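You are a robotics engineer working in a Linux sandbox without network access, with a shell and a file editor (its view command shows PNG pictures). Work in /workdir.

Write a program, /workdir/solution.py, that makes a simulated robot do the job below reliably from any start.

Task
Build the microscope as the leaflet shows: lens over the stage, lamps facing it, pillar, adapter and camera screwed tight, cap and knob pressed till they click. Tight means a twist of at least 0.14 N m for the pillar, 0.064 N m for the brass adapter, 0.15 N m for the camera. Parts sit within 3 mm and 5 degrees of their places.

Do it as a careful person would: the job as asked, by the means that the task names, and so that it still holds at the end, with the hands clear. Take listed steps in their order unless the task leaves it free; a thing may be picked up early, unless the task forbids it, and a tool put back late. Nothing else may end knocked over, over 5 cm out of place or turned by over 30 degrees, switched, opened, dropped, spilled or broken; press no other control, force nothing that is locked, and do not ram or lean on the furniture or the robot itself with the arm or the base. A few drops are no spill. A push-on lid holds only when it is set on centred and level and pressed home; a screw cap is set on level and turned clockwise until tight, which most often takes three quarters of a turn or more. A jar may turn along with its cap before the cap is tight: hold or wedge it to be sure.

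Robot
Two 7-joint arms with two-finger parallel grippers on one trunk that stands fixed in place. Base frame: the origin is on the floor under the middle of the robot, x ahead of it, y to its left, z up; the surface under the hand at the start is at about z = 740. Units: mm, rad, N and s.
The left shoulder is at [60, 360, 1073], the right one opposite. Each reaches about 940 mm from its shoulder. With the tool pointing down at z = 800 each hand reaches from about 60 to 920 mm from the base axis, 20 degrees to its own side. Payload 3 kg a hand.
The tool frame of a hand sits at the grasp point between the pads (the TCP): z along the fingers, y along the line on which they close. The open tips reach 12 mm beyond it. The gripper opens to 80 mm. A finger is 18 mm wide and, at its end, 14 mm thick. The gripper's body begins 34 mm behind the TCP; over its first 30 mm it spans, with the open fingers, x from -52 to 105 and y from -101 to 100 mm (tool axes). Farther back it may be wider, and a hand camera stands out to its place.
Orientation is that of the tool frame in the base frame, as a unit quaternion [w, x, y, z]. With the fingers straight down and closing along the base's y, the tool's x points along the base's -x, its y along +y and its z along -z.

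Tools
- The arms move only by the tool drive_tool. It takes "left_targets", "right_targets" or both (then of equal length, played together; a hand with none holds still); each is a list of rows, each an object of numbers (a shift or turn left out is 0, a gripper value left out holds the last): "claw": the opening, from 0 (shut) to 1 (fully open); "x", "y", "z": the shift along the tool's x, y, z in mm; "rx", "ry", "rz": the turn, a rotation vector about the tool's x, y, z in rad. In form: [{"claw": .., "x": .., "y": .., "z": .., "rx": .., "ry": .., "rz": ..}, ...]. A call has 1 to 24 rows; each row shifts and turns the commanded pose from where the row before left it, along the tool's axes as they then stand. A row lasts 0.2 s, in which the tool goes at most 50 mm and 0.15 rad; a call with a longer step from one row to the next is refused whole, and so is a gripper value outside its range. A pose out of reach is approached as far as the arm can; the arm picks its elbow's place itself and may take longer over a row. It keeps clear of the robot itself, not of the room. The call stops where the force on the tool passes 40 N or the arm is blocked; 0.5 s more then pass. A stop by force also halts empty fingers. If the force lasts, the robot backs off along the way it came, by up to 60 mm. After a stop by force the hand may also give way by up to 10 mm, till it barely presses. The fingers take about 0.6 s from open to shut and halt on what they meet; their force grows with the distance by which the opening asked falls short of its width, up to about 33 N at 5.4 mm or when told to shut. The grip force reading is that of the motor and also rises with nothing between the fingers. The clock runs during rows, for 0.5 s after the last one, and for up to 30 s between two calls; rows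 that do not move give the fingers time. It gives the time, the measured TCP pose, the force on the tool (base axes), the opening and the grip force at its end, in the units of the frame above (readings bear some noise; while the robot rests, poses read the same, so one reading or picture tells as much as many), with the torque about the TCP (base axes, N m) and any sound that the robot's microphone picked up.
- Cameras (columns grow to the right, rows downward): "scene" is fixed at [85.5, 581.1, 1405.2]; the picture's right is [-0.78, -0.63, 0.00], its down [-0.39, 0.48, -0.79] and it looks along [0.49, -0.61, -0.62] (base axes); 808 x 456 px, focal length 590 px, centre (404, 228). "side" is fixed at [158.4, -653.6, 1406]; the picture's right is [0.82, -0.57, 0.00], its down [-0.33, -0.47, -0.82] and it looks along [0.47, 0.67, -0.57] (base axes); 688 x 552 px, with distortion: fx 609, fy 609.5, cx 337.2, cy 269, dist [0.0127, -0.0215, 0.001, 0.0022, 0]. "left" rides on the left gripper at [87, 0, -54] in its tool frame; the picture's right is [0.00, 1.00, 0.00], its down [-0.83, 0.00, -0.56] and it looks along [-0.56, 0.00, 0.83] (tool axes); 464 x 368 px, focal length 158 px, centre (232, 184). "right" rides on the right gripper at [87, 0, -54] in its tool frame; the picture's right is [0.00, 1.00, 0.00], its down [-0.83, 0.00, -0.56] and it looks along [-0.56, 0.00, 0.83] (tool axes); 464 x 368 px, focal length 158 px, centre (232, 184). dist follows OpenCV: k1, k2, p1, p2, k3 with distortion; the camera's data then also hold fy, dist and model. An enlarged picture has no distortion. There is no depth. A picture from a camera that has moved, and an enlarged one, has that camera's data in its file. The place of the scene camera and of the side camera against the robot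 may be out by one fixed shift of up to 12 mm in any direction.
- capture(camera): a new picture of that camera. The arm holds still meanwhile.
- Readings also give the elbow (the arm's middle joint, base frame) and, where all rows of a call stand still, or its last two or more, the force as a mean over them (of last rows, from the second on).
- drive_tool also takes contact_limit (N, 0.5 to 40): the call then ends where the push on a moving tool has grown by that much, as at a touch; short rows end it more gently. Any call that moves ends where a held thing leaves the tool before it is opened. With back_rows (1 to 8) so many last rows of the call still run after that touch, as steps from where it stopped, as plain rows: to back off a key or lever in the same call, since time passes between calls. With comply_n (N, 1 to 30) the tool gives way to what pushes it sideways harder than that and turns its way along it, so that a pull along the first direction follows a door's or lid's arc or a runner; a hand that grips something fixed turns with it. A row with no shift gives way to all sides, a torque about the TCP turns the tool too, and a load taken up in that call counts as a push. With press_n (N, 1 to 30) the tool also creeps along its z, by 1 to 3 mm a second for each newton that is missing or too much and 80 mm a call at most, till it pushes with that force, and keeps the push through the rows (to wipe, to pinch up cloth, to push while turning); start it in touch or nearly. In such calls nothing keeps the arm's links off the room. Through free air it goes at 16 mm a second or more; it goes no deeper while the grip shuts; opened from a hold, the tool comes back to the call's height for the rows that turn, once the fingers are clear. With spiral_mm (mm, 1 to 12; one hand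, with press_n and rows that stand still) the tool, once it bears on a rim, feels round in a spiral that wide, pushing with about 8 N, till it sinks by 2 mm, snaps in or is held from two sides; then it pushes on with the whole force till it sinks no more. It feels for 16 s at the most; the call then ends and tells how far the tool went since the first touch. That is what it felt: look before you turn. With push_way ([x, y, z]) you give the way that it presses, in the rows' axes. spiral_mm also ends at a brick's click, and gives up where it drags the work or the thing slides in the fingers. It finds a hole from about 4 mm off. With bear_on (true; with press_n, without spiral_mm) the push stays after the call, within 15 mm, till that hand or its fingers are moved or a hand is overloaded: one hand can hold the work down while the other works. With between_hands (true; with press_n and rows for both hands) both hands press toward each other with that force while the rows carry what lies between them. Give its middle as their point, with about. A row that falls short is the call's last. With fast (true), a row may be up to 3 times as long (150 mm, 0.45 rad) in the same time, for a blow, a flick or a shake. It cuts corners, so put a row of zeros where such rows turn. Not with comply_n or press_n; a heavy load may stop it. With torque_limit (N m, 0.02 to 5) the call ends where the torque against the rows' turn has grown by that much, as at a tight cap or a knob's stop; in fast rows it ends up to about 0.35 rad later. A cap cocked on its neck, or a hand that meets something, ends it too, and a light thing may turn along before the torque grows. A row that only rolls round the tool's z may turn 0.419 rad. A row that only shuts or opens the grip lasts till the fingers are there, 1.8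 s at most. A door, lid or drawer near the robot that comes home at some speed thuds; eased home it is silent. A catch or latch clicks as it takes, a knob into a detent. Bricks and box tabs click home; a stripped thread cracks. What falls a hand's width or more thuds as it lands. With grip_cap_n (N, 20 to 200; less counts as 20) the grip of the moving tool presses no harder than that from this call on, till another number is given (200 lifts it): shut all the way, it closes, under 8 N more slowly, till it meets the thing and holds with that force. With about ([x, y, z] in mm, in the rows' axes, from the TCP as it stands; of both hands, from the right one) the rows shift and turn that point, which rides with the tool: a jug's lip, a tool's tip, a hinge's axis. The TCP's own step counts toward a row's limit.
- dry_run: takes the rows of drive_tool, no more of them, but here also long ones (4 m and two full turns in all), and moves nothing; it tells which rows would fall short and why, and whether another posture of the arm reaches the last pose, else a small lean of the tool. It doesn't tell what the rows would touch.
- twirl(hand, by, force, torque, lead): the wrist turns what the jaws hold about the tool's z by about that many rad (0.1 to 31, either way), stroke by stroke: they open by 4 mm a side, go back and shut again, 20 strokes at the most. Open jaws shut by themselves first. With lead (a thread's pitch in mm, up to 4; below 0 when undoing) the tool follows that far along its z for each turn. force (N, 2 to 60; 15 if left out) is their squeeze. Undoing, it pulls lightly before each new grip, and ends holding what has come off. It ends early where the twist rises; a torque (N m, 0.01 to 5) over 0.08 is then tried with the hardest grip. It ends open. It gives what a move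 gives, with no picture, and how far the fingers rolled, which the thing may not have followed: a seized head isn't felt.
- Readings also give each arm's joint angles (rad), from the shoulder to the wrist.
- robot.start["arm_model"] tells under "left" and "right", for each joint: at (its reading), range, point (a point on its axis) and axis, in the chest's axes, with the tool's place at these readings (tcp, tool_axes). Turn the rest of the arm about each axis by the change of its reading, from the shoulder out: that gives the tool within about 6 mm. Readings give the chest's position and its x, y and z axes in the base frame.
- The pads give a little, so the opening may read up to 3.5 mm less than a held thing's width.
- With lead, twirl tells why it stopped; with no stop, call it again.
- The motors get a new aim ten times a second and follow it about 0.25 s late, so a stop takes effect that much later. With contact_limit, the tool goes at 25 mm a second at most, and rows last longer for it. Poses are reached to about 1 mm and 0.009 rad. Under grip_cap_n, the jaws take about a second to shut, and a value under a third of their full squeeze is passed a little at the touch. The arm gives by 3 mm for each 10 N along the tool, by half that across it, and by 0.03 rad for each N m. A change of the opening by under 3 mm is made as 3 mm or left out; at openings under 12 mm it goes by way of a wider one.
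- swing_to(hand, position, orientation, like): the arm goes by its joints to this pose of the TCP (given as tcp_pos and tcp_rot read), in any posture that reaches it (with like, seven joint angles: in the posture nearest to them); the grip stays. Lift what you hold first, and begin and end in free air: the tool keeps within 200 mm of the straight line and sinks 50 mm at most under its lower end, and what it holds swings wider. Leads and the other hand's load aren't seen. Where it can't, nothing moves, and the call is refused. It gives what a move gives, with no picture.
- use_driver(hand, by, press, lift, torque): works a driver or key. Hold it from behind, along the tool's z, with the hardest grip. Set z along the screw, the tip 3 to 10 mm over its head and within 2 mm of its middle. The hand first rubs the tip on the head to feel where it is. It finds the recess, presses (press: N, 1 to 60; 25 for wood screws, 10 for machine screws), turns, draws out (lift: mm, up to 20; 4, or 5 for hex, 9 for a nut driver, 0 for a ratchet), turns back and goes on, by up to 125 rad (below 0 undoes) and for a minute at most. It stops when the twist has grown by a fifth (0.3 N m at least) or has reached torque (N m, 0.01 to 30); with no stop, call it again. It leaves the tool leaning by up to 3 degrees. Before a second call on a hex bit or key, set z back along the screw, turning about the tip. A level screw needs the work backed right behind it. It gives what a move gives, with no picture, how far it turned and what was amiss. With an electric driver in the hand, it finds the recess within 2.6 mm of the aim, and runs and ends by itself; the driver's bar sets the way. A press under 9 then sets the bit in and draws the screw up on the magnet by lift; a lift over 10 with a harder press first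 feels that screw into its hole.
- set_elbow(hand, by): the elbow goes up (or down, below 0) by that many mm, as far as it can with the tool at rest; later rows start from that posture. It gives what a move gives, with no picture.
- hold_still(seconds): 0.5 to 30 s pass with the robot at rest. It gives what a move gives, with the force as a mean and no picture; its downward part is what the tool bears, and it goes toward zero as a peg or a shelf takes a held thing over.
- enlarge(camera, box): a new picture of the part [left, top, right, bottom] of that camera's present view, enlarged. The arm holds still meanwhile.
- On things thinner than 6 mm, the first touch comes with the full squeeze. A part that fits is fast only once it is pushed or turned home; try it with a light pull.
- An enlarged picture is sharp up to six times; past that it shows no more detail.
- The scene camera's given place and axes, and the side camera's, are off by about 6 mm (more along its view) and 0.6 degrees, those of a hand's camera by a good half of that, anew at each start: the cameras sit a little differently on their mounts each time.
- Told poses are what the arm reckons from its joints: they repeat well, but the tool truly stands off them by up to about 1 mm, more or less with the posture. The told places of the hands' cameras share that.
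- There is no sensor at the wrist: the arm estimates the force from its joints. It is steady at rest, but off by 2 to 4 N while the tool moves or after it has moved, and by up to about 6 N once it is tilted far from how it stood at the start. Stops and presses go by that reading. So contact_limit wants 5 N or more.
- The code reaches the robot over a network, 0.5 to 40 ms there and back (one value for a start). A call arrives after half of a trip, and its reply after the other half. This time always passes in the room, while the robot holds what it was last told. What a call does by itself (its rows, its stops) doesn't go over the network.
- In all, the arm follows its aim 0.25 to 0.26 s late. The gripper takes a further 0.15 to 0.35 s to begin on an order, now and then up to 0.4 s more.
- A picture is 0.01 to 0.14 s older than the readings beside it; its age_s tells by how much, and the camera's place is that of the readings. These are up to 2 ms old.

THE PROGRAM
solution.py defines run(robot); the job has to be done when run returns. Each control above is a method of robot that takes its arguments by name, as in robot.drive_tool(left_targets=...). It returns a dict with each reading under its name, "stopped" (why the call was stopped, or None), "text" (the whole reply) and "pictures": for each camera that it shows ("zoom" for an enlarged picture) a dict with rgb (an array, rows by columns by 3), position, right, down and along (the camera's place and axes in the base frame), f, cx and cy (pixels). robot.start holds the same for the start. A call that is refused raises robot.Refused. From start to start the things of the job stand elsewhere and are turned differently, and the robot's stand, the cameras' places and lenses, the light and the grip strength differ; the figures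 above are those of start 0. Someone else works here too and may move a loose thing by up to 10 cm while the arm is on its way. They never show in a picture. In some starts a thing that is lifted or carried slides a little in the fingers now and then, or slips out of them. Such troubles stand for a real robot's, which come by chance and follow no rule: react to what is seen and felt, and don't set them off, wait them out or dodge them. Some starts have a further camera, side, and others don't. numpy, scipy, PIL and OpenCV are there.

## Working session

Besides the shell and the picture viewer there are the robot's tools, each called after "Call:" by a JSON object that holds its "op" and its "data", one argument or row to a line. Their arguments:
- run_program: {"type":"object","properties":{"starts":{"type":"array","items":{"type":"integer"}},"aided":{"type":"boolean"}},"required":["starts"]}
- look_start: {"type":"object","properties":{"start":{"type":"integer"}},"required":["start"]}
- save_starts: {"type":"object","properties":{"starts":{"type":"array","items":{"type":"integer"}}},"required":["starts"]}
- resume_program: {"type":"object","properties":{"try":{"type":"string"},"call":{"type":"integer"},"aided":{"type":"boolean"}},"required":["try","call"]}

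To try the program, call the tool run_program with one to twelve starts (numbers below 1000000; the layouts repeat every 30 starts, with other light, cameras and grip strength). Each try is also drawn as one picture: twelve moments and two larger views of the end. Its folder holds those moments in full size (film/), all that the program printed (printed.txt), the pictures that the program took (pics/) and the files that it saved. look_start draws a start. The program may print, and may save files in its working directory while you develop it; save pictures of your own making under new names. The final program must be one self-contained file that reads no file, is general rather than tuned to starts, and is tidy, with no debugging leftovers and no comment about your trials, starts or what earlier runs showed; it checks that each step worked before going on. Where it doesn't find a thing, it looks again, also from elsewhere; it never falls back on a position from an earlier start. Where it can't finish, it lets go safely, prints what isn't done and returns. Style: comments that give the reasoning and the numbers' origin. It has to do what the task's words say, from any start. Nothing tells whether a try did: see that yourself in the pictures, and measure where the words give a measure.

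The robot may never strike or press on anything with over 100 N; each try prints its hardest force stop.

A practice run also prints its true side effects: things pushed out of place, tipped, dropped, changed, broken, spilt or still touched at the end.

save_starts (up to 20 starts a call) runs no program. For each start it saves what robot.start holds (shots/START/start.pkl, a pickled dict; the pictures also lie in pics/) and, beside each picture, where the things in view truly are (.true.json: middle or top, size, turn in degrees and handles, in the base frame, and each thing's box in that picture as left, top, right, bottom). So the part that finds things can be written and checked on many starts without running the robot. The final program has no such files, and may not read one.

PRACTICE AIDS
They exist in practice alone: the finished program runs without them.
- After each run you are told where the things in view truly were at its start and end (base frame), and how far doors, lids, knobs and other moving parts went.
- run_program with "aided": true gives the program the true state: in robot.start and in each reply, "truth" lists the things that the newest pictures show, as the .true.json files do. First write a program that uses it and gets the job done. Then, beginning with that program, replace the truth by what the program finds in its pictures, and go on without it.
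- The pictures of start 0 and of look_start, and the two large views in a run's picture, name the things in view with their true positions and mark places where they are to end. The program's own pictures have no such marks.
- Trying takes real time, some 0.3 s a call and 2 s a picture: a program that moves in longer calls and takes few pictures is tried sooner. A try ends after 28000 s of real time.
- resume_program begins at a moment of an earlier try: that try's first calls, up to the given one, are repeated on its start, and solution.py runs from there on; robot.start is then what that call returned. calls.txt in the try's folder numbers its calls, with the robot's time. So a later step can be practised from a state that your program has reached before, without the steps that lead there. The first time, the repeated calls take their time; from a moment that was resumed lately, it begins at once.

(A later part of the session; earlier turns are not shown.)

```bash
cd /workdir; diff -rq src src_057; cmp final.py solution.py; wc -l src/*.py solution.py; cat src/c_parts.py
```

```text
    79 src/a_geom.py
   281 src/b_solids.py
   100 src/c_parts.py
   282 src/d_vision.py
   100 src/e_arm.py
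   314 src/f_hand.py
    80 src/g_look.py
   185 src/h_bench.py
   114 src/i_scout.py
   124 src/j_grips.py
   304 src/k_handle.py
    83 src/l_steps.py
   155 src/m_fetch.py
   189 src/n_insert.py
   211 src/o_run.py
  2638 solution.py
  5239 total
# ----------------------------------------------------------------------------
# The kit, the bench and the hand. Sizes were measured in enlarged pictures from
# the hand cameras. A part's origin is the middle of its underside, z its axis
# as it is built in. The foot's origin is the middle of the stage on its top
# face, with x toward the pillar.
# ----------------------------------------------------------------------------

# LIGHT is white, grey and bare metal alike; MIXED is print and clutter of any colour.
BLACK, LIGHT, RED, GOLD, BLUE, BOARD, MAT, MIXED = range(8)

BOARD_TOP, TABLE_TOP = -16.0, -24.0  # in the foot's frame
PILLAR_X, SOCKET_Y, SHAFT = 90.0, 60.0, (-48.5, 54.0)
PILLAR_PEG = (113.0, 130.0, BOARD_TOP)  # where the board has a peg to stand the pillar on
RING_TOP = 15.5  # of the focus arm's big ring, on which the lens hangs by its collar

FOOT = Model(
    [Box((-67, 123), (-75, 75), (-16, 0), LIGHT, fillet=1.0, corner=10),
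     Cylinder(37.7, 0, 4, BLACK, fillet=0.5, frame=pose((PILLAR_X, 0, 0))),
     Cylinder(10, 3, 15.6, LIGHT, fillet=0.8, frame=pose((PILLAR_X, 0, 0))),
     Cylinder(5.9, 0, 11, LIGHT, fillet=1.0, frame=pose((*SHAFT, 0)))]
    + [Box((-11, 11), (y - 11, y + 11), (0, 15), BLACK, fillet=0.4, hole=10.8) for y in (SOCKET_Y, -SOCKET_Y)],
    marks=[((0, 0, 0.01), 59)])
# The work board with the disc's pedestal, its lettering, the sleeve's peg, the knob's pin and two lamp holders.
WORK_BOARD = Model(
    [Box((-137, 163), (-310, 310), (TABLE_TOP, BOARD_TOP), BOARD),
     Cylinder(40, BOARD_TOP, BOARD_TOP + 8, BOARD, frame=pose((-87, 140, 0))),
     Box((-129, -110), (-88, 88), (TABLE_TOP, BOARD_TOP + 0.05), MIXED),
     Cylinder(25, BOARD_TOP, BOARD_TOP + 11, BOARD, frame=pose((113, 215, 0))),
     Cylinder(7, BOARD_TOP, BOARD_TOP + 10, BOARD, frame=pose((-100, 240, 0)))]
    + [Box((-98, -76), (y - 11, y + 11), (BOARD_TOP, BOARD_TOP + 15), BOARD) for y in (-135, -215)])
# The table with the grey underlay and, to the right, the leads, plugs and phones that have nothing to do with the job.
TABLE = Model(
    [Box((-180, 480), (-1100, 428), (-60, TABLE_TOP), MAT),
     Box((-152, 226), (-230, 168), (-60, TABLE_TOP + 0.05), MIXED),
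     Box((68, 262), (-1100, -352), (-60, TABLE_TOP + 4), MIXED),
     Box((222, 262), (-1100, -361), (-60, TABLE_TOP + 8), MIXED),
     Box((305, 480), (-1100, -345), (-60, TABLE_TOP + 70), MIXED)])
# An A3 sheet that leans back; its origin is the middle of its lower edge.
LEAN = pose((0, 0, 4), turn(Y * 29 * DEG))
LEAFLET = Model([Box((0, 1.5), (-210, 210), (0, 297), MIXED, frame=LEAN)])
# What the searches for the foot and the leaflet match: each with the ground around it.
FOOT_ON_BOARD = Model(FOOT.solids + WORK_BOARD.solids[:1])
LEAFLET_ON_MAT = Model([Box((0, 1), (-210, 210), (0, 45), LIGHT, frame=LEAN), Box((-22, 0), (-210, 210), (-1, 0), MAT),
                        Box((-22, 20), (-250, -215), (-1, 0), MAT), Box((-22, 20), (215, 250), (-1, 0), MAT)])

DISC = Model([Cylinder(58, 0, 11, BLACK, fillet=0.8)], [((0, 0, 11), 50), ((0, 0, 11), 28)], round_=True)
KNOB = Model([Cylinder(21.7, 0, 16.8, BLACK, fillet=0.8), Cylinder(16, 16.6, 17, LIGHT)],
             [((0, 0, 0), 6.5)], round_=True)
PILLAR = Model([Cylinder(25, 0, 170, LIGHT, fillet=1.0), Cylinder(16, 169, 178, LIGHT, fillet=1.0)], round_=True)
SLEEVE = Model([Cylinder(36, 0, 70, BLACK, bore=25.9, fillet=0.5)], round_=True, alike=[turn(X * math.pi)])
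CAP = Model([Cylinder(30, 0, 14, RED, fillet=1.6)], [((0, 0, 0), 16.4)], round_=True)
LENS = Model([Cylinder(39.8, 0, 55, BLACK, fillet=0.8), Cylinder(50, 55, 67, LIGHT, fillet=0.6),
              Cylinder(25, 67, 73, LIGHT), Cylinder(20, 72.7, 73.1, BLACK)], round_=True)
ADAPTER = Model([Cylinder(34, 0, 30, GOLD, fillet=0.8), Cylinder(25, 30, 36, GOLD)],
                [((0, 0, 36), 18), ((0, 0, 0), 25.5)], round_=True)
CAMERA = Model([Box((-22, 22), (-22, 22), (10, 46), BLUE, fillet=2.5), Cylinder(34, 0, 10, BLACK, fillet=0.5)],
               alike=[turn(Z * k * 90 * DEG) for k in (1, 2, 3)])
# The lamp's head looks along its x and down.
LAMP = Model([Box((-8.75, 8.75), (-8.75, 8.75), (13.5, 61), BLACK, fillet=1.5),
              Box((-4.9, 4.9), (-4.9, 4.9), (0, 13.5), LIGHT),
              Cylinder(17, -19, 0, LIGHT, fillet=0.3, frame=pose((19.6, 0, 42.3), turn(Y * 124.6 * DEG)))])
# The focus arm's origin is under its collar; the big ring lies toward -x.
FOCUS_ARM = Model([Cylinder(42, 0, 33.5, LIGHT, bore=26, fillet=0.6),
                   Cylinder(56, 0, RING_TOP, LIGHT, bore=41, fillet=0.6, frame=pose((-PILLAR_X, 0, 0))),
                   Box((-47.5, -15), (-13, 13), (0, 30), LIGHT, fillet=1.5),
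                   Box((-67, -40), (-13, 13), (0, 14), LIGHT, fillet=0.5),
                   Cylinder(21.5, -26, 26, BLACK, fillet=0.6, frame=pose((-36, 0, 16), turn(X * 90 * DEG)))])

OPTICS = (LENS, ADAPTER, CAMERA)  # screwed together, these stand loose in the focus arm's ring

FULL_OPENING = 80.0
TIP = 12.0  # how far the fingers reach beyond the TCP
EYE = np.array([87.0, 0.0, -54.0])  # the hand camera in the tool frame


@functools.lru_cache(maxsize=None)
def hand_shape(opening):
    """The hand in the tool frame: its model, and points on it, each with the room that it wants around it.

    The pads are known exactly and have to go close to things; the farther back a piece, the rougher its shape.
    """
    def fingers(xs, inner, outer, zs):
        return [Box(xs, sorted((side * (opening / 2 + inner), side * (opening / 2 + outer))), zs, LIGHT)
                for side in (1, -1)]

    stalk = pose((30, 0, -95), turn(Y * 65 * DEG))
    pieces = [(fingers((-9, 9), 0, 14, (-7, TIP)), 4.5, 0.0),
              (fingers((-10, 10), 1, 18, (-22, -7)) + fingers((-10.5, 10.5), 3, 21, (-34, -22)), 8, 0.5),
              ([Box((-18, 18), (-102, 102), (-112, -34), LIGHT), Box((-52, -18), (-16, 16), (-82, -45), LIGHT),
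                Box((75, 112), (-12, 12), (-83, -50), BLACK), Cylinder(18, 0, 56, BLACK, frame=stalk)], 13, 3.0),
              ([Cylinder(62, -112, -92, LIGHT), Cylinder(90, -295, -107, LIGHT),
                Box((-35, 35), (-92, 0), (-158, -112), LIGHT), Box((-12, 12), (0, 105), (-127, -112), LIGHT)], 20, 6.0)]
    shells = [(apply(s.frame, s.shell(step)), room) for solids, step, room in pieces for s in solids]
    return (Model([s for solids, _, _ in pieces for s in solids]), np.vstack([p for p, _ in shells]),
            np.concatenate([np.full(len(p), room) for p, room in shells]))


def tool_axes(yaw, tilt=0.0):
    """Fingers down. At yaw 0 they close along y with the camera on the robot's side; tilt lowers the camera."""
    return turn(Z * yaw) @ np.diag([-1.0, 1.0, -1.0]) @ turn(-Y * tilt)
```

```bash
cd /workdir; cat src/d_vision.py
```

```text
# ----------------------------------------------------------------------------
# Pictures
# ----------------------------------------------------------------------------

# The materials as Gaussians in log(red / green), log(blue / green) and log(brightness against the white foot):
# colour, mean, spread. Glossy black and bare metal mirror the blue board, and the board has deep shadows.
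MATERIALS = [
    (BOARD, (-0.56, 0.40, -0.38), (0.05, 0.035, 0.22)), (MAT, (-0.48, -0.16, -0.65), (0.06, 0.045, 0.3)),
    (BOARD, (-0.53, 0.40, -0.95), (0.08, 0.055, 0.3)),
    (BLACK, (-0.04, 0.06, -1.50), (0.06, 0.06, 0.33)), (BLACK, (-0.20, 0.15, -1.70), (0.12, 0.12, 0.28)),
    (LIGHT, (-0.01, 0.02, -0.25), (0.045, 0.05, 0.3)), (LIGHT, (-0.20, 0.16, -0.35), (0.11, 0.1, 0.22)),
    (BLUE, (-0.70, 0.73, -0.55), (0.22, 0.11, 0.35)), (BLUE, (-0.42, 0.55, -0.45), (0.08, 0.08, 0.3)),
    (RED, (1.05, -0.05, -0.40), (0.25, 0.12, 0.45)), (RED, (0.60, 0.12, -0.90), (0.25, 0.13, 0.4)),
    (GOLD, (0.12, -1.08, -0.60), (0.2, 0.25, 0.6))]


def camera_pose(picture):
    axes = np.column_stack([picture["right"], picture["down"], picture["along"]])
    return pose(picture["position"], Rotation.from_matrix(axes).as_matrix())


class View:
    """A hand camera's picture, with the arms as they stood when it was taken."""

    def __init__(self, picture, hand):
        self.hand, self.told, self.rgb = hand, camera_pose(picture), picture["rgb"]
        self.f, self.centre = picture["f"], np.array([picture["cx"], picture["cy"]]) - 0.5
        self.size = np.array(self.rgb.shape[1::-1])
        self.arms = hand.body() + hand.other.body()
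        self.smooth = cv2.GaussianBlur(self.rgb.astype(np.float32), (0, 0), 0.9)
        self.layers = {}

    @property
    def pose(self):
        return self.told @ self.hand.mount

    @property
    def eye(self):
        return self.pose[:3, 3]

    def project(self, points):
        """Pixels and depths."""
        local = apply(inverse(self.pose), points)
        depth = np.maximum(local[..., 2:], 1.0)
        return self.centre + self.f * local[..., :2] / depth, depth[..., 0]

    def inside(self, pixels, border=0):
        return ((pixels > border) & (pixels < self.size - 1 - border)).all(-1)

    def chances(self):
        """For every second pixel, the chance of each colour. The board and the mat serve as grey cards."""
        logs = np.log(self.smooth[::2, ::2] + 3.5)
        hues = np.dstack([logs[..., 0] - logs[..., 1], logs[..., 2] - logs[..., 1], logs.max(2)])
        cards = [hues - np.float32(mean) for _, mean, _ in MATERIALS[:2]]
        cards = np.vstack([card[np.hypot(card[..., 0], card[..., 1]) < 0.15] for card in cards])
        if len(cards) > 0.05 * hues[..., 0].size:
            self.hand.cast = np.median(cards, axis=0)
        likelihoods = np.zeros((MIXED, *hues.shape[:2]), np.float32)
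        for colour, mean, spread in MATERIALS:
            offs = (hues - np.float32(self.hand.cast + mean)) / np.float32(spread)
            likelihoods[colour] += np.exp(-0.5 * np.einsum("ijk,ijk->ij", offs, offs)) / np.prod(spread)
        chances = likelihoods / (likelihoods.sum(0) + 1.0)  # 1 stands for all the colours that are none of these
        chances[[BLACK, LIGHT]] += 0.15 * chances[[LIGHT, BLACK]]  # glare makes black light, and shade white dark
        return chances

    def _layer(self, thing):
        """The thing's distance and colour along the ray of every fourth pixel; kept while it stays in place."""
        if thing not in self.layers or not np.array_equal(self.layers[thing][0], thing.pose):
            grid = np.dstack(np.meshgrid(*[np.arange(0, n, 4) for n in self.size]))
            back = inverse(thing.pose)
            rays = unit(np.dstack([(grid - self.centre) / self.f, np.ones(grid.shape[:2])]))
            rays, eye = rays @ (back @ self.pose)[:3, :3].T, apply(back, self.eye)
            near = np.linalg.norm(np.cross(rays, thing.model.middle - eye), axis=2) < thing.model.radius
            entries = thing.model.entries(eye + HOUSING * rays[near], 2000 * rays[near])
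            distance, colour = np.full(near.shape, np.inf, np.float32), np.full(near.shape, MIXED)
            distance[near] = HOUSING + 2000 * entries.min(0)
            colour[near] = np.array([solid.colour for solid in thing.model.solids])[entries.argmin(0)]
            self.layers[thing] = thing.pose.copy(), distance, colour
        return self.layers[thing][1:]

    def gains(self, scenery):
        """For every second pixel: how much better each colour explains it than the scenery does (a log ratio),
        and how far the scenery is. Where an arm is in the way, that distance is 0."""
        def grown(mask, by):
            mask = cv2.resize(mask.astype(np.uint8), self.chances.shape[:0:-1], interpolation=cv2.INTER_NEAREST)
            return cv2.dilate(mask, np.ones((by, by), np.uint8))

        arms = np.min([self._layer(thing)[0] for thing in self.arms], axis=0)
        distance, explained = np.full(arms.shape, np.inf, np.float32), 0.25
        if scenery:
            distances, colours = map(np.array, zip(*map(self._layer, scenery)))
            distance, colours = distances.min(0), np.take_along_axis(colours, distances.argmin(0)[None], 0)[0]
            rivals = [*self.chances, np.maximum(self.chances[LIGHT], 0.2)]
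            explained = np.max([grown(colours == colour, 3) * rival for colour, rival in enumerate(rivals)], axis=0)
        distance = cv2.resize(distance, self.chances.shape[:0:-1], interpolation=cv2.INTER_NEAREST)
        distance[grown(arms < 140, 7) > 0] = 0  # the own fingers, blurred and only roughly modelled
        distance[grown(np.isfinite(arms) & (arms >= 140), 1) > 0] = 0
        return np.log((self.chances + 0.05) / (explained + 0.05)).astype(np.float32), distance

    def edges_near(self, thing, scenery, reach):
        """For the thing's edges in sight, the picture's edges within reach (mm) of them.

        Gives the points; for each the direction in which a shift shows, the gap in mm
        along it, and how clear the edge is (0 to 1); and which points are outline.
        """
        step = max(1.5, thing.model.radius / 25)
        points, tangents, shows, outline = thing.model.edges(apply(inverse(thing.pose), self.eye), step)
        points, tangents = apply(thing.pose, points), tangents @ thing.pose[:3, :3].T
        pixels, depth = self.project(points)
        shows &= self.inside(pixels, 4)
        shows[shows] = ~hidden(points[shows], self.eye, [t for t in scenery + self.arms if t is not thing])
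        points, pixels, scale = points[shows], pixels[shows], self.f / depth[shows]
        if not len(points):
            return points, points, scale, scale, outline[shows]
        along = unit(self.project(points + 0.1 * tangents[shows])[0] - pixels)
        across = along[:, ::-1] * [-1, 1]
        half = int(np.clip(math.ceil(reach * np.median(scale)), 2, 40))
        offsets = np.arange(-half - 2, half + 3)
        grid = (pixels[:, None, None] + np.arange(-2, 3)[:, None, None] * along[:, None, None]
                + offsets[:, None] * across[:, None, None]).astype(np.float32).reshape(len(points), -1, 2)
        profile = cv2.remap(self.smooth, grid, None, cv2.INTER_LINEAR, borderMode=cv2.BORDER_REPLICATE)
        profile = profile.reshape(len(points), 5, -1, 3).mean(1)
        slope = np.linalg.norm(profile[:, 2:] - profile[:, :-2], axis=2) / 2
        before, here, after = slope[:, :-2], slope[:, 1:-1], slope[:, 2:]
        # Grain grows with the brightness, so an edge is judged against that.
        level = here / (1.2 + 0.02 * profile[:, 2:-2].mean(2))
        merit = (here >= before) * (here >= after) * np.sqrt(np.minimum(level, 6))
        merit *= np.exp(-(offsets[2:-2] / half) ** 2)
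        pick = np.arange(len(points)), merit.argmax(1)
        a, b, c = before[pick], here[pick], after[pick]
        found = pick[1] - half + np.clip(0.5 * (a - c) / np.minimum(a - 2 * b + c, -1e-6), -0.5, 0.5)
        clarity = np.clip((level[pick] - 0.6) / 1.4, 0, 1) * (merit[pick] > 0)
        ways = np.column_stack([across, -(across * (pixels - self.centre)).sum(1) / self.f]) @ self.pose[:3, :3].T
        return points, ways, found / scale, clarity, outline[shows]


POSTURE_ERROR = 0.5   # by how much an arm's told pose differs from posture to posture
EDGE_ERROR = 0.14     # of a thing's place in one picture; its samples are not independent
FINE = (1.8, 1.2, 0.9, 0.7)  # how far edges are sought in the last rounds of a fit


def likely_changes(spread):
    return np.diag(spread) if np.ndim(spread) == 1 else spread


def fit_edges(thing, views, scenery, spread=(3, 3, 3, 0.15, 0.15, 0.15), reaches=(2.5, *FINE), calibrate=False):
    """Move the thing till its edges meet those in the views (Gauss-Newton with robust weights).

    The spread (three shifts, three turns) tells how far it is likely to be off; as a matrix, its columns are the
    likely changes. Each view may be shifted by its arm's error. With calibrate, the mounts of the cameras are found
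    as well. Gives the share of the edges that were met, and their number in a view.
    """
    hands = sorted({view.hand for view in views}, key=lambda hand: hand.side) if calibrate else []
    changes = likely_changes(spread)
    sigmas = np.r_[np.ones(6), [POSTURE_ERROR] * 3 * len(views), np.repeat((4, 0.01) * len(hands), 3)]
    state, first = np.zeros(len(sigmas)), thing.pose
    mounts = [hand.mount for hand in hands]
    for reach in reaches:
        rows, gaps, clarities = [], [], []
        for i, view in enumerate(views):
            shift, told = slice(6 + 3 * i, 9 + 3 * i), view.told
            view.told = shifted(told, state[shift])
            points, ways, gap, clarity, _ = view.edges_near(thing, scenery, reach)
            row = np.zeros((len(points), len(state)))
            row[:, :6], row[:, shift] = np.hstack([ways, np.cross(points - thing.middle, ways)]) @ changes, -ways
            if calibrate:
                column = len(state) - 6 * (len(hands) - hands.index(view.hand))
                levers = np.cross(points - view.eye, ways)
                row[:, column:column + 6] = -np.hstack([ways @ view.pose[:3, :3], levers @ view.pose[:3, :3]])
            view.told = told
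            rows.append(row)
            gaps.append(gap)
            clarities.append(clarity)
        weights = np.concatenate([clarity / max(len(clarity), 60) for clarity in clarities]) / EDGE_ERROR ** 2
        rows, gaps = np.vstack(rows), np.concatenate(gaps)
        step = np.zeros(len(state))
        for width in (1.0, 0.6, 0.45, 0.45):
            trust = weights / (1 + ((rows @ step - gaps) / (width * reach)) ** 2) ** 2
            step = np.linalg.solve(rows.T @ (rows * trust[:, None]) + np.diag(sigmas ** -2.0),
                                   rows.T @ (trust * gaps) - state / sigmas ** 2)
        state += step
        thing.pose = thing.model.changed(first, changes @ state[:6])
        for hand, mount, change in zip(hands, mounts, state[6 + 3 * len(views):].reshape(-1, 6)):
            hand.mount = mount @ pose(change[:3], turn(change[3:]))
    met = np.concatenate(clarities) * np.exp(-((rows @ step - gaps) / (0.8 * reaches[-1])) ** 2)
    # A thing that has all but left the pictures proves nothing by the few edges that remain.
    return float(met.sum() / max(len(met), 15 + 30 * len(views))), len(met) / len(views)


class Evidence:
    """What a set of views says about where a thing may be, given the rest of the scenery."""

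    def __init__(self, views, scenery):
        self.maps = {view: view.gains(scenery) for view in views}

    def _sample(self, view, points):
        """The points' pixels in the view's maps, whether they are in sight, and the ways to the eye."""
        pixels, depth = view.project(points)
        seen = view.inside(pixels, 1) & (depth > 1)
        column, row = np.moveaxis(np.where(seen[..., None], pixels / 2 + 0.5, 0).astype(int), -1, 0)
        rays = view.eye - points
        length = np.sqrt(np.einsum("...i,...i", rays, rays))
        return row, column, seen & (self.maps[view][1][row, column] > length - 12), rays / length[..., None]

    def at_points(self, points):
        """Each colour's mean gain over the views that see a point."""
        total, count = np.zeros((MIXED, *points.shape[:-1]), np.float32), np.full(points.shape[:-1], 0.7, np.float32)
        for view, (gains, _) in self.maps.items():
            row, column, seen, _ = self._sample(view, points)
            total += gains[:, row, column] * seen
            count += seen
        return total / count

    def judge(self, model, near):
        """A function that gives poses near the given one their merit: the mean gain over the model's outline
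        and over the views that show it, scaled so that a full match on a plain ground is about 1."""
        points, normals, areas, colours = model.samples
        shares = {view: self._sample(view, apply(near, points))[2].mean() for view in self.maps}
        views = {view: areas * ~model.hides(points + 0.5 * normals, apply(inverse(near), view.eye))
                 for view, share in shares.items() if share > 0.4 * max(shares.values())}
        # The mean outline is a quarter of the surface, and the greatest gain is 3.
        full = 0.75 * areas.sum() * (0.3 + len(views))

        def merit(poses):
            rotations, total = poses[:, :3, :3].transpose(0, 2, 1), np.zeros(len(poses))
            placed, facing = points @ rotations + poses[:, None, :3, 3], normals @ rotations
            for view, open_areas in views.items():
                row, column, seen, rays = self._sample(view, placed)
                gains = self.maps[view][0][colours, row, column]
                shown = open_areas * seen * np.maximum(np.einsum("...i,...i", facing, rays), 0)
                total += (shown * np.minimum(gains, 1.6 * gains)).sum(1)  # a wrong colour tells more than a right one
            return total / full

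        return merit

    def merit(self, model, at):
        return float(self.judge(model, at)(at[None])[0])


def climb(score, start, middle, spread, random, rounds=6, crowd=90):
    """The best pose near the start and its score (cross-entropy method). Spread: three shifts and three turns."""
    pivot = apply(start, middle)
    mean, spread, best = np.zeros(6), np.array(spread, float), (-math.inf, start)
    for _ in range(rounds):
        changes = mean + spread * np.vstack([np.zeros(6), random.normal(size=(crowd, 6))])
        poses = np.tile(np.eye(4), (len(changes), 1, 1))
        poses[:, :3, :3] = Rotation.from_rotvec(changes[:, 3:]).as_matrix() @ start[:3, :3]
        poses[:, :3, 3] = pivot + changes[:, :3] - poses[:, :3, :3] @ middle
        scores = score(poses)
        elite = np.argsort(-scores)[:crowd // 8]
        mean, spread = changes[elite].mean(0), 0.3 * spread + 0.7 * changes[elite].std(0)
        best = max(best, (scores[elite[0]], poses[elite[0]]), key=lambda entry: entry[0])
    return best


def sweep(evidence, model, attitudes, box, floor, step, count):
    """Try the model in each attitude all over a box (low and high x, y), resting on the floor, a function
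    of points. Gives the poses that do best, no two alike."""
    points, _, areas, colours = model.samples
    border = math.ceil(model.radius / step) + 1
    xs, ys = (np.arange(low - border * step, high + (border + 1) * step, step) for low, high in zip(*box))
    ground = np.dstack(np.meshgrid(xs, ys, indexing="ij"))
    ground = np.dstack([ground, floor(ground)])
    lifts = [np.append(a[:2] @ -model.middle, -(model.shell @ a[2]).min()) for a in attitudes]
    cells = [np.round((points @ a.T + lift) / step).astype(int) for a, lift in zip(attitudes, lifts)]
    levels = np.arange(max(cell[:, 2].max() for cell in cells) + 1) * step
    volume = evidence.at_points((ground + levels[:, None, None, None] * Z).astype(np.float32))
    nx, ny = len(xs) - 2 * border, len(ys) - 2 * border
    scores = np.zeros((len(attitudes), nx, ny), np.float32)
    for layer, cell in zip(scores, cells):
        for (i, j, k), area, colour in zip(cell + [border, border, 0], areas.tolist(), colours):
            layer += area * volume[colour, k, i:i + nx, j:j + ny]
    found = []
    for _ in range(count):
        a, i, j = np.unravel_index(scores.argmax(), scores.shape)
        found.append(pose(ground[i + border, j + border] + lifts[a], attitudes[a]))
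        alike = [model.twist(attitudes[a], other) < 0.6 for other in attitudes]
        around = np.s_[max(i - border, 0):i + border, max(j - border, 0):j + border]
        scores[(alike, *around)] = -np.inf
        scores[(slice(None), *around)] *= 0.94  # so that other places get their turn, too
    return found
```

```bash
cd /workdir; cat src/g_look.py src/h_bench.py src/i_scout.py
```

```text
# ----------------------------------------------------------------------------
# Looking. Only the hand cameras are used: they get close, and what is measured
# with a hand's own camera shares that arm's errors, which then cancel.
# ----------------------------------------------------------------------------

LOOK_DISTANCES = (165, 210, 270, 340, 420)
SHARPEST_ZOOM = 6


def snap(hand, points, border):
    """A picture from where the hand stands, enlarged to the points and a border (mm) around them."""
    wide = hand.wide
    local = apply(inverse(hand.pose @ hand.lens @ hand.mount), points)
    depth = np.maximum(local[:, 2:], 20.0)
    pixels, pad = wide["f"] * local[:, :2] / depth + [wide["cx"], wide["cy"]], wide["f"] * border / depth
    size = np.array(wide["rgb"].shape[1::-1], float)
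    low, high = np.clip((pixels - pad).min(0), 0, size), np.clip((pixels + pad).max(0), 0, size)
    span = size * max(((high - low) / size).max(), 1 / SHARPEST_ZOOM)
    corner = np.clip((low + high - span) / 2, 0, size - span)
    reply = hand.rig.call("enlarge", camera=hand.side, box=[round(v) for v in np.r_[corner, corner + span]])
    return View(reply["pictures"]["zoom"], hand)


def aimed(hand, target, yaw, tilt, distance):
    """The tool pose from which the camera looks straight at the target."""
    axes = tool_axes(yaw, tilt)
    return pose(target - axes @ apply(hand.lens, Z * distance), axes)


def take_stand(hand, tools, costs, subject=None):
    """Go to the cheapest of the poses that is in free air and in reach, counting what it hides of the subject.
    Gives whether there was one."""
    things = hand.obstacles()
    order = np.argsort(costs)
    best = (math.inf, None, None)
    for batch in np.array_split(order, math.ceil(len(order) / 12)):
        if costs[batch[0]] > best[0]:
            break
        batch = batch[hand.room(tools[batch], things, load=hand.load) >= FREE_AIR + 3]
        for i, postures in zip(batch, hand.arm.solve(tools[batch])):
            for posture in postures[:1]:
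                cost = costs[i] + hand.arm.strain(posture) + 0.15 * np.abs(posture - hand.posture).max()
                if subject:
                    cost += 4 * hidden_share(subject, apply(tools[i], EYE), things)
                if cost < best[0] and hand.arm_room([posture], things)[0] > 15:
                    best = (cost, tools[i], posture)
    if best[1] is None:
        return False
    hand.travel(*best[1:])
    hand.rig.rest()
    return True


def hidden_share(subject, eye, things):
    points, normals, areas, _ = subject.model.samples
    points, normals = apply(subject.pose, points), normals @ subject.pose[:3, :3].T
    weights = areas * np.maximum((normals * unit(eye - points)).sum(1), 0)
    return weights @ hidden(points, eye, [thing for thing in things if thing is not subject]) / weights.sum()


def look_from(hand, target, yaw, tilt, distance):
    """Stand for a look at a point, as near as can be to the given direction and distance."""
    options = np.array(list(itertools.product((0, -0.2, 0.2, -0.4, 0.4, -0.7, 0.7), (0, -0.15, 0.15, -0.3),
                                              (0, 30, 60, 100, 150))))
    tools = np.array([aimed(hand, target, *(option + [yaw, tilt, distance])) for option in options])
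    return take_stand(hand, tools, np.abs(options) @ [4, 8, 0.015])


def close_up(hand, thing, earlier=(), border=18.0):
    """A near picture of a thing, from another side than the earlier views."""
    middle = thing.middle
    options = np.array(list(itertools.product(np.arange(-180, 180, 15) * DEG, (0, 0.3, -0.25), LOOK_DISTANCES)))
    options = options[options[:, 2] > 1.9 * thing.model.radius]
    tools = np.array([aimed(hand, middle, *option) for option in options])
    costs = options[:, 2] / 120 + 0.8 * np.abs(options[:, 1] - 0.1)
    for view in earlier:
        costs += 2.5 * np.maximum(np.cos(options[:, 0] - heading(middle - view.pose[:3, 3])), 0)
    if not take_stand(hand, tools, costs, thing):
        raise Trouble(f"the {hand.side} hand has no place to look at the {thing.name} from")
    return snap(hand, apply(thing.pose, thing.model.shell), border)
# ----------------------------------------------------------------------------
# Finding things on the bench
# ----------------------------------------------------------------------------

TABLE_HEIGHT = 740.0  # roughly, from the task; the foot's measured pose takes over once it is found
PART_AREA = ((-185, -390), (285, 400))  # where parts can lie, in the foot's frame
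LEAFLET_AREA = ((180, -170), (360, 170))
SURE = 0.5  # share of its edges that a thing has to meet: glare and shade hide up to a third, chance meets as many
FAINT = 0.2  # merit under which a part counts as not seen
KIT = [("camera", CAMERA), ("cap", CAP), ("adapter", ADAPTER), ("focus arm", FOCUS_ARM), ("pillar", PILLAR),
       ("disc", DISC), ("lens", LENS), ("sleeve", SLEEVE), ("lamp", LAMP), ("lamp", LAMP), ("knob", KNOB)]


@functools.lru_cache(maxsize=None)
def resting_attitudes(model):
    """On each of its six sides or leaning, as over the board's edge; every 20 degrees."""
    found, leaning = [], [X - 2 * Z, 2 * X - Z] if model.round or len(model.alike) > 1 else []
    for down, yaw in itertools.product([-Z, Z, X, -X, Y, -Y] + leaning, range(0, 360, 20)):
        attitude = turn(Z * yaw * DEG) @ shortest_turn(down, -Z)
        if all(model.twist(attitude, other) > 0.15 for other in found):
            found.append(attitude)
    return found


def square(middle, reach):
    return middle[:2] + reach * np.array([[-1, -1], [1, 1]])


class Bench:
    """The foot with all that is fixed around it, the leaflet, and the parts."""

    def __init__(self, rig):
        self.rig = rig
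        self.foot, self.board, self.table = Thing("foot", FOOT), Thing("board", WORK_BOARD), Thing("table", TABLE)
        self.leaflet = Thing("leaflet", LEAFLET, margin=2.0)
        self.parts = [Thing(name, model) for name, model in KIT]
        self.focus_arm = next(part for part in self.parts if part.model is FOCUS_ARM)
        self.fixed = [self.foot, self.board, self.table, self.leaflet]  # and the parts, once they are built in
        self.unseen = Thing("unseen room", None)
        rig.things += self.fixed + self.parts + [self.unseen]

    def scenery(self, but=()):
        return [thing for thing in self.rig.known(but) if thing in self.fixed + self.parts]

    def loose(self, but=()):
        return self.scenery(but=[*self.fixed, *but])

    def refit(self, thing, views, shoves=(7, 15)):
        """Measure a thing that is in place anew, as each posture sees it a little off. Only the foot can have been
        shoved, by about those distances, and it takes along all that is built on it."""
        before = thing.pose
        spread = {FOOT: (2, 2, 0.6, 5e-4, 5e-4, 0.007), PILLAR: (1, 1, 0.6, 0.002, 0.002, 1e-4)}.get(
            thing.model, (2, 2, 0.8, 0.002, 0.002, 0.03))
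        share, _ = fit_edges(thing, views, self.scenery(), spread, (3, 2, *FINE))
        if thing is not self.foot:
            if share < 0.8 * SURE or not thing.model.alike_poses(thing.pose, before, 4):
                thing.pose = before
            return
        if share < SURE + 0.1:
            guesses = [thing.pose] + [before @ pose(way * reach, turn(Z * yaw * (0.05 + reach / 250)))
                                      for reach in shoves for way in circle(max(8, reach // 2)) for yaw in (0, -1, 1)]
            if self.best_fit(thing, guesses, views, (*spread[:5], 0.03)) < SURE:
                thing.pose = before
        for part in self.built():
            part.pose = thing.pose @ inverse(before) @ part.pose

    def built(self):
        return [part for part in self.parts if part in self.fixed]

    def behind_foot(self, point):
        """Whether a point lies between the pillar's place and the leaflet, where the hand won't fit later."""
        x, y, _ = apply(inverse(self.board.pose), point)
        return x > PILLAR_X + 10 and abs(y) < 140

    def area(self, box):
        """A box in the board's frame as one in the base frame."""
        corners = apply(self.board.pose, [(x, y, 0) for x, _ in box for _, y in box])
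        return np.array([corners.min(0), corners.max(0)])[:, :2]

    def floor(self, points):
        """The height of the table, the board, the pedestal or the foot under each point. Nothing rests on the
        leaflet, whose pictures of the parts would be taken for them, so there the floor is far down."""
        points = points[..., :2] @ np.eye(2, 3) + self.board.pose[2, 3] * Z
        local = apply(inverse(self.board.pose), points)
        height = np.full(local.shape[:-1], TABLE_TOP)
        for solid, top in zip(WORK_BOARD.solids[:2] + FOOT.solids[:1], (BOARD_TOP, BOARD_TOP + 8, 0)):
            local[..., 2] = top - 1
            height[solid.distance(apply(solid.back, local)) < 0] = top
        local = apply(inverse(self.leaflet.pose), points)
        height[(local[..., 0] > -3) & (np.abs(local[..., 1]) < LEAFLET.high[1] + 10)] = -TABLE_HEIGHT
        return height + self.board.pose[2, 3]

    def find_level(self, model, views, box, height, yaws, step):
        """Where a large thing may stand level at a known height, the best pose first."""
        evidence = Evidence(views, [])
        guesses = sweep(evidence, model, [turn(Z * yaw) for yaw in yaws], box,
                        lambda points: np.full(points.shape[:-1], height), step, 6)
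        found = [climb(evidence.judge(model, guess), guess, model.middle, (step, step, 0, 0, 0, 0.05), self.rig.random)
                 for guess in guesses]
        return [at for _, at in sorted(found, key=lambda entry: -entry[0])]

    def find_leaflet(self, views):
        """The leaflet only matters as an obstacle."""
        height, yaws = self.board.pose[2, 3] + TABLE_TOP - 1, np.arange(-24, 25, 3) * DEG
        guesses = self.find_level(LEAFLET_ON_MAT, views, self.area(LEAFLET_AREA), height, yaws, 8)
        if self.best_fit(self.leaflet, guesses, views, (10, 10, 0.3, 0.0005, 0.0005, 0.04), scale=2.2) < SURE:
            raise Trouble("the leaflet was not found")

    def best_fit(self, thing, guesses, views, spread, scale=1.0, merit=lambda at: 0.0):
        """Fit the thing by its edges from each guess and keep the best; gives the share of its edges that met.
        As edges hold on to whatever lies nearest, the best fits are shaken and fitted again."""
        model, others = thing.model, self.scenery(but=[thing])
        for reaches, keep, shakes in (((5, 3, 1.8), 5, 3), ((4, 2.5, 1.5), 2, 5), ((4, 2.5, 1.5), 3, 0), (FINE, 1, 0)):
            fits = []
            for thing.pose in guesses:
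                fits.append((*fit_edges(thing, views, others, spread, scale * np.array(reaches)), thing.pose))
            usual = np.median([count for _, count, _ in fits]) + 1
            # An edge that is met speaks for a pose as much as one that is missed speaks against it.
            fits.sort(key=lambda fit: (0.5 - fit[0]) * fit[1] / usual - merit(fit[2]))
            best = []
            for _, _, at in fits:
                if len(best) < keep and not any(model.alike_poses(at, other) for other in best):
                    best.append(at)
            guesses = best + [model.changed(at, 0.8 * likely_changes(spread) @ self.rig.random.normal(size=6))
                              for at in best * shakes]
        thing.pose = guesses[0]
        return fits[0][0]

    def candidates(self, part, views, box, count):
        """Where the part may lie within a box, by its colours: (merit, pose), the best first."""
        model, evidence, found = part.model, Evidence(views, self.scenery(but=[part])), []

        def merit(poses):
            points = model.samples[0][::2] @ poses[:, :3, :3].transpose(0, 2, 1) + poses[:, None, :3, 3]
            gap = (points[..., 2] - self.floor(points)).min(1)
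            return judge(poses) - 0.015 * np.maximum(gap - 2, 0) - 0.03 * np.maximum(-gap - 1, 0)

        step, swivel = float(np.clip(model.radius / 7, 4, 8)), min(0.25, 9 / model.radius)
        for guess in sweep(evidence, model, resting_attitudes(model), box, self.floor, step, count):
            judge = evidence.judge(model, guess)
            found.append(climb(merit, guess, model.middle, [4] * 3 + [swivel] * 3, self.rig.random))
        return sorted(found, key=lambda entry: -entry[0])

    def assign(self, parts, views, box):
        """Find the parts in views from afar. A small part's shape fits into a larger one's outline, so whichever
        explains the most goes first, and those that wanted the same place look again."""
        def best(part):
            others, fits = self.scenery(but=[part]), []
            evidence, guesses = Evidence(views, others), [at for _, at in self.candidates(part, views, box, 8)]
            if part.model is PILLAR:  # standing, it mirrors the board and has no colour to be found by
                guesses.append(self.board.pose @ pose(PILLAR_PEG))
            for part.pose in guesses + part.likely:
                showing = [view for view in views if view.inside(view.project(part.middle)[0])] or views[:1]
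                share, _ = fit_edges(part, showing, others, (4, 4, 3, 0.15, 0.15, 0.15), (5, 3, 2, 1.5))
                clash = any(overlap(part, other) > 5 for other in [self.leaflet] + self.loose(but=[part]))
                fits.append((evidence.merit(part.model, part.pose) + share - 0.5 - clash, part.pose))
            part.pose = None
            return max(fits, key=lambda fit: fit[0])

        for part in parts:
            part.pose = None
        waiting = {part: best(part) for part in parts}
        while waiting:
            part = max(waiting, key=lambda p: waiting[p][0] * p.model.radius)
            merit, at = waiting.pop(part)
            if merit > FAINT:
                part.pose, part.margin, part.astray = at, 3.0, False
                for other, (_, wanted) in waiting.items():
                    if part.distance(apply(wanted, other.model.shell), 5).min() < 2:
                        waiting[other] = best(other)

    def pinpoint(self, part, views):
        """Find the part within 25 mm of where it is believed to be. Gives the share of its edges that met.

        Colours hardly tell which way up a stubby part is, so every attitude that they allow is tried."""
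        model, evidence = part.model, Evidence(views, self.scenery(but=[part]))
        found = self.candidates(part, views, square(part.middle, 25), 6)
        guesses = [model.changed(at, np.r_[0, 0, 0, flip * at[:3, 0]])
                   for at in [part.pose] + [at for _, at in found[:3]] for flip in (0, math.pi)]
        top, middle = found[0][0], apply(found[0][1], model.middle)
        tumbled = [pose(middle - a @ model.middle, a) for a in resting_attitudes(model)]
        guesses += [at for at in part.likely if pose_gap(at, part.pose)[0] < 60]
        guesses += [at for at in tumbled if evidence.merit(model, at) > top - (0.5 if at[2, 2] > 0.99 else 0.3)]
        return self.best_fit(part, guesses, views, np.repeat([4, min(0.25, 7 / model.radius)], 3),
                             merit=lambda at: 0.5 * evidence.merit(model, at) + 0.04 * at[2, 2])
# ----------------------------------------------------------------------------
# Where to look
# ----------------------------------------------------------------------------

WORKSPACE = ((400, -250), (800, 300))  # where a foot could stand for both arms to work on it
# Room that may hold something before it has been looked at: parts as high as the pillar, and the leaflet behind them.
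UNSEEN_TABLE = Model([Box((250, 700), (-1000, 1000), (600, 935), MAT),
                      Box((700, 1200), (-1000, 1000), (600, 1015), MAT)])
UNSEEN_BENCH = Model([Box((-200, 215), (-1000, 1000), (-100, 165), MAT),
                      Box((0, 100), (-330, 330), (0, 300), MAT, frame=pose((185, 0, TABLE_TOP), turn(Y * 27 * DEG)))])


def explore(bench, attempt):
    """Find the foot, the cameras' mounts, the leaflet and the parts. Each attempt looks from elsewhere."""
    rig, foot = bench.rig, bench.foot
    for thing in bench.fixed:
        thing.pose = None
    bench.unseen.model, bench.unseen.pose = UNSEEN_TABLE, np.eye(4)
    views = []
    for hand in rig.hands:
        hand.other.park()
        look_from(hand, np.array([580, hand.sign * (60 + 90 * (attempt % 3)), TABLE_HEIGHT]), -0.5 * hand.sign, 0, 520)
        views.append(View(rig.call("capture", camera=hand.side)["pictures"][hand.side], hand))
    at = bench.find_level(FOOT_ON_BOARD, views, WORKSPACE, TABLE_HEIGHT, np.arange(-30, 31, 6) * DEG, 14)[0]
    foot.pose = bench.board.pose = bench.table.pose = bench.unseen.pose = at
    bench.unseen.model = UNSEEN_BENCH

    # The foot seen from all round is the gauge for the cameras, which sit up to 8 mm off their told places.
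    gauge, views = [], []
    for hand in rig.hands[::-1]:
        hand.other.park()
        for yaw, tilt, distance in ((40, 0, 340), (0, 25, 400), (0, -30, 320), (-45, 10, 340), (-95, 0, 340)):
            if not look_from(hand, foot.middle, hand.sign * (yaw + 7 * attempt) * DEG, tilt * DEG, distance):
                continue
            gauge.append(snap(hand, apply(at, FOOT.shell), 25))
            if tilt > 20:  # this one also sees the leaflet
                corners = [(x, y, z) for x, z in ((200, TABLE_TOP), (380, 240)) for y in (-310, 310)]
                views.append(snap(hand, apply(at, corners), 0))
        views += scan(bench, hand)
    share, _ = fit_edges(foot, gauge, [], (10, 10, 10, 0.01, 0.01, 0.1), (20, 14, 10, 7, 5, 3, 2, 1.5, 1.2, 1), True)
    if share < SURE:
        raise Trouble("the foot was not found")
    bench.board.pose = bench.table.pose = foot.pose
    bench.find_leaflet(views)
    bench.assign(bench.parts, views, bench.area(PART_AREA))
    bench.unseen.pose = None


def scan(bench, hand):
    """Views of the hand's half of the bench: four cells, each from two sides."""
    middles = (-70, 90), (-70, 270), (145, 270), (145, 90)
    cells = [apply(bench.board.pose, (x, hand.sign * y, -10)) for x, y in middles]
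    return look_over(hand, [(cell, -45) for cell in cells] + [(cell, 25) for cell in cells[::-1]], 105)


def look_over(hand, sights, reach):
    """Steep views of squares of the bench, given as (middle, yaw). The yaw is varied a little, so that no two
    searches see the same."""
    return [snap(hand, middle + reach * np.array([X + Y, X - Y, Y - X, -X - Y]), 0) for middle, yaw in sights
            if look_from(hand, middle, hand.sign * (yaw + hand.rig.random.uniform(-8, 8)) * DEG, -8 * DEG, 340)]


def nearer_hands(rig, point):
    return sorted(rig.hands, key=lambda hand: -hand.sign * point[1])


def search_bench(bench, but=None):
    """Look for all the loose parts, all over the bench."""
    views = []
    for hand in bench.rig.hands:
        hand.other.park()
        views += scan(bench, hand)
    bench.assign([part for part in bench.parts if part not in [*bench.fixed, but]], views, bench.area(PART_AREA))


def search_around(bench, part):
    """Look for a part within 150 mm of where it was last."""
    middle, hand = np.append(part.middle[:2], bench.floor(part.middle)), nearer_hands(bench.rig, part.middle)[0]
    hand.other.park()
    if views := look_over(hand, [(middle, yaw) for yaw in (-70, 0, 60)], 150):
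        bench.assign([part], views, square(middle, 150))


def close_ups(hand, thing, border=18.0, also=None):
    """Near pictures from two sides. Pictures of a second thing from the same places share their errors."""
    hand.other.park()
    views, others = [], []
    for _ in range(2):
        views.append(close_up(hand, thing, views, border))
        if also:
            others.append(snap(hand, apply(also.pose, also.model.shell), 15))
    return (views, others) if also else views


def locate(bench, part):
    """Measure a part's pose from near by. Where it isn't, search for it, farther each time."""
    def measure():
        return bench.pinpoint(part, close_ups(nearer_hands(bench.rig, part.middle)[0], part)) > SURE

    for searches in range(4):
        if part.pose is not None and not part.astray:
            believed, middle = part.pose, part.middle
            # Found far from where the pictures were aimed, it is partly outside them and is measured again.
            if measure() and (np.linalg.norm(part.middle - middle) < 15 or measure()):
                part.margin = 1.0
                for other in bench.loose(but=[part]):  # what was seen from afar in the same place was a mistake
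                    other.astray = overlap(part, other) > 5
                return
            part.pose, part.astray = believed, True
        if searches == 0 and part.pose is not None:
            search_around(bench, part)
        elif searches < 3:
            search_bench(bench)
    raise Trouble(f"the {part.name} was not found")
```

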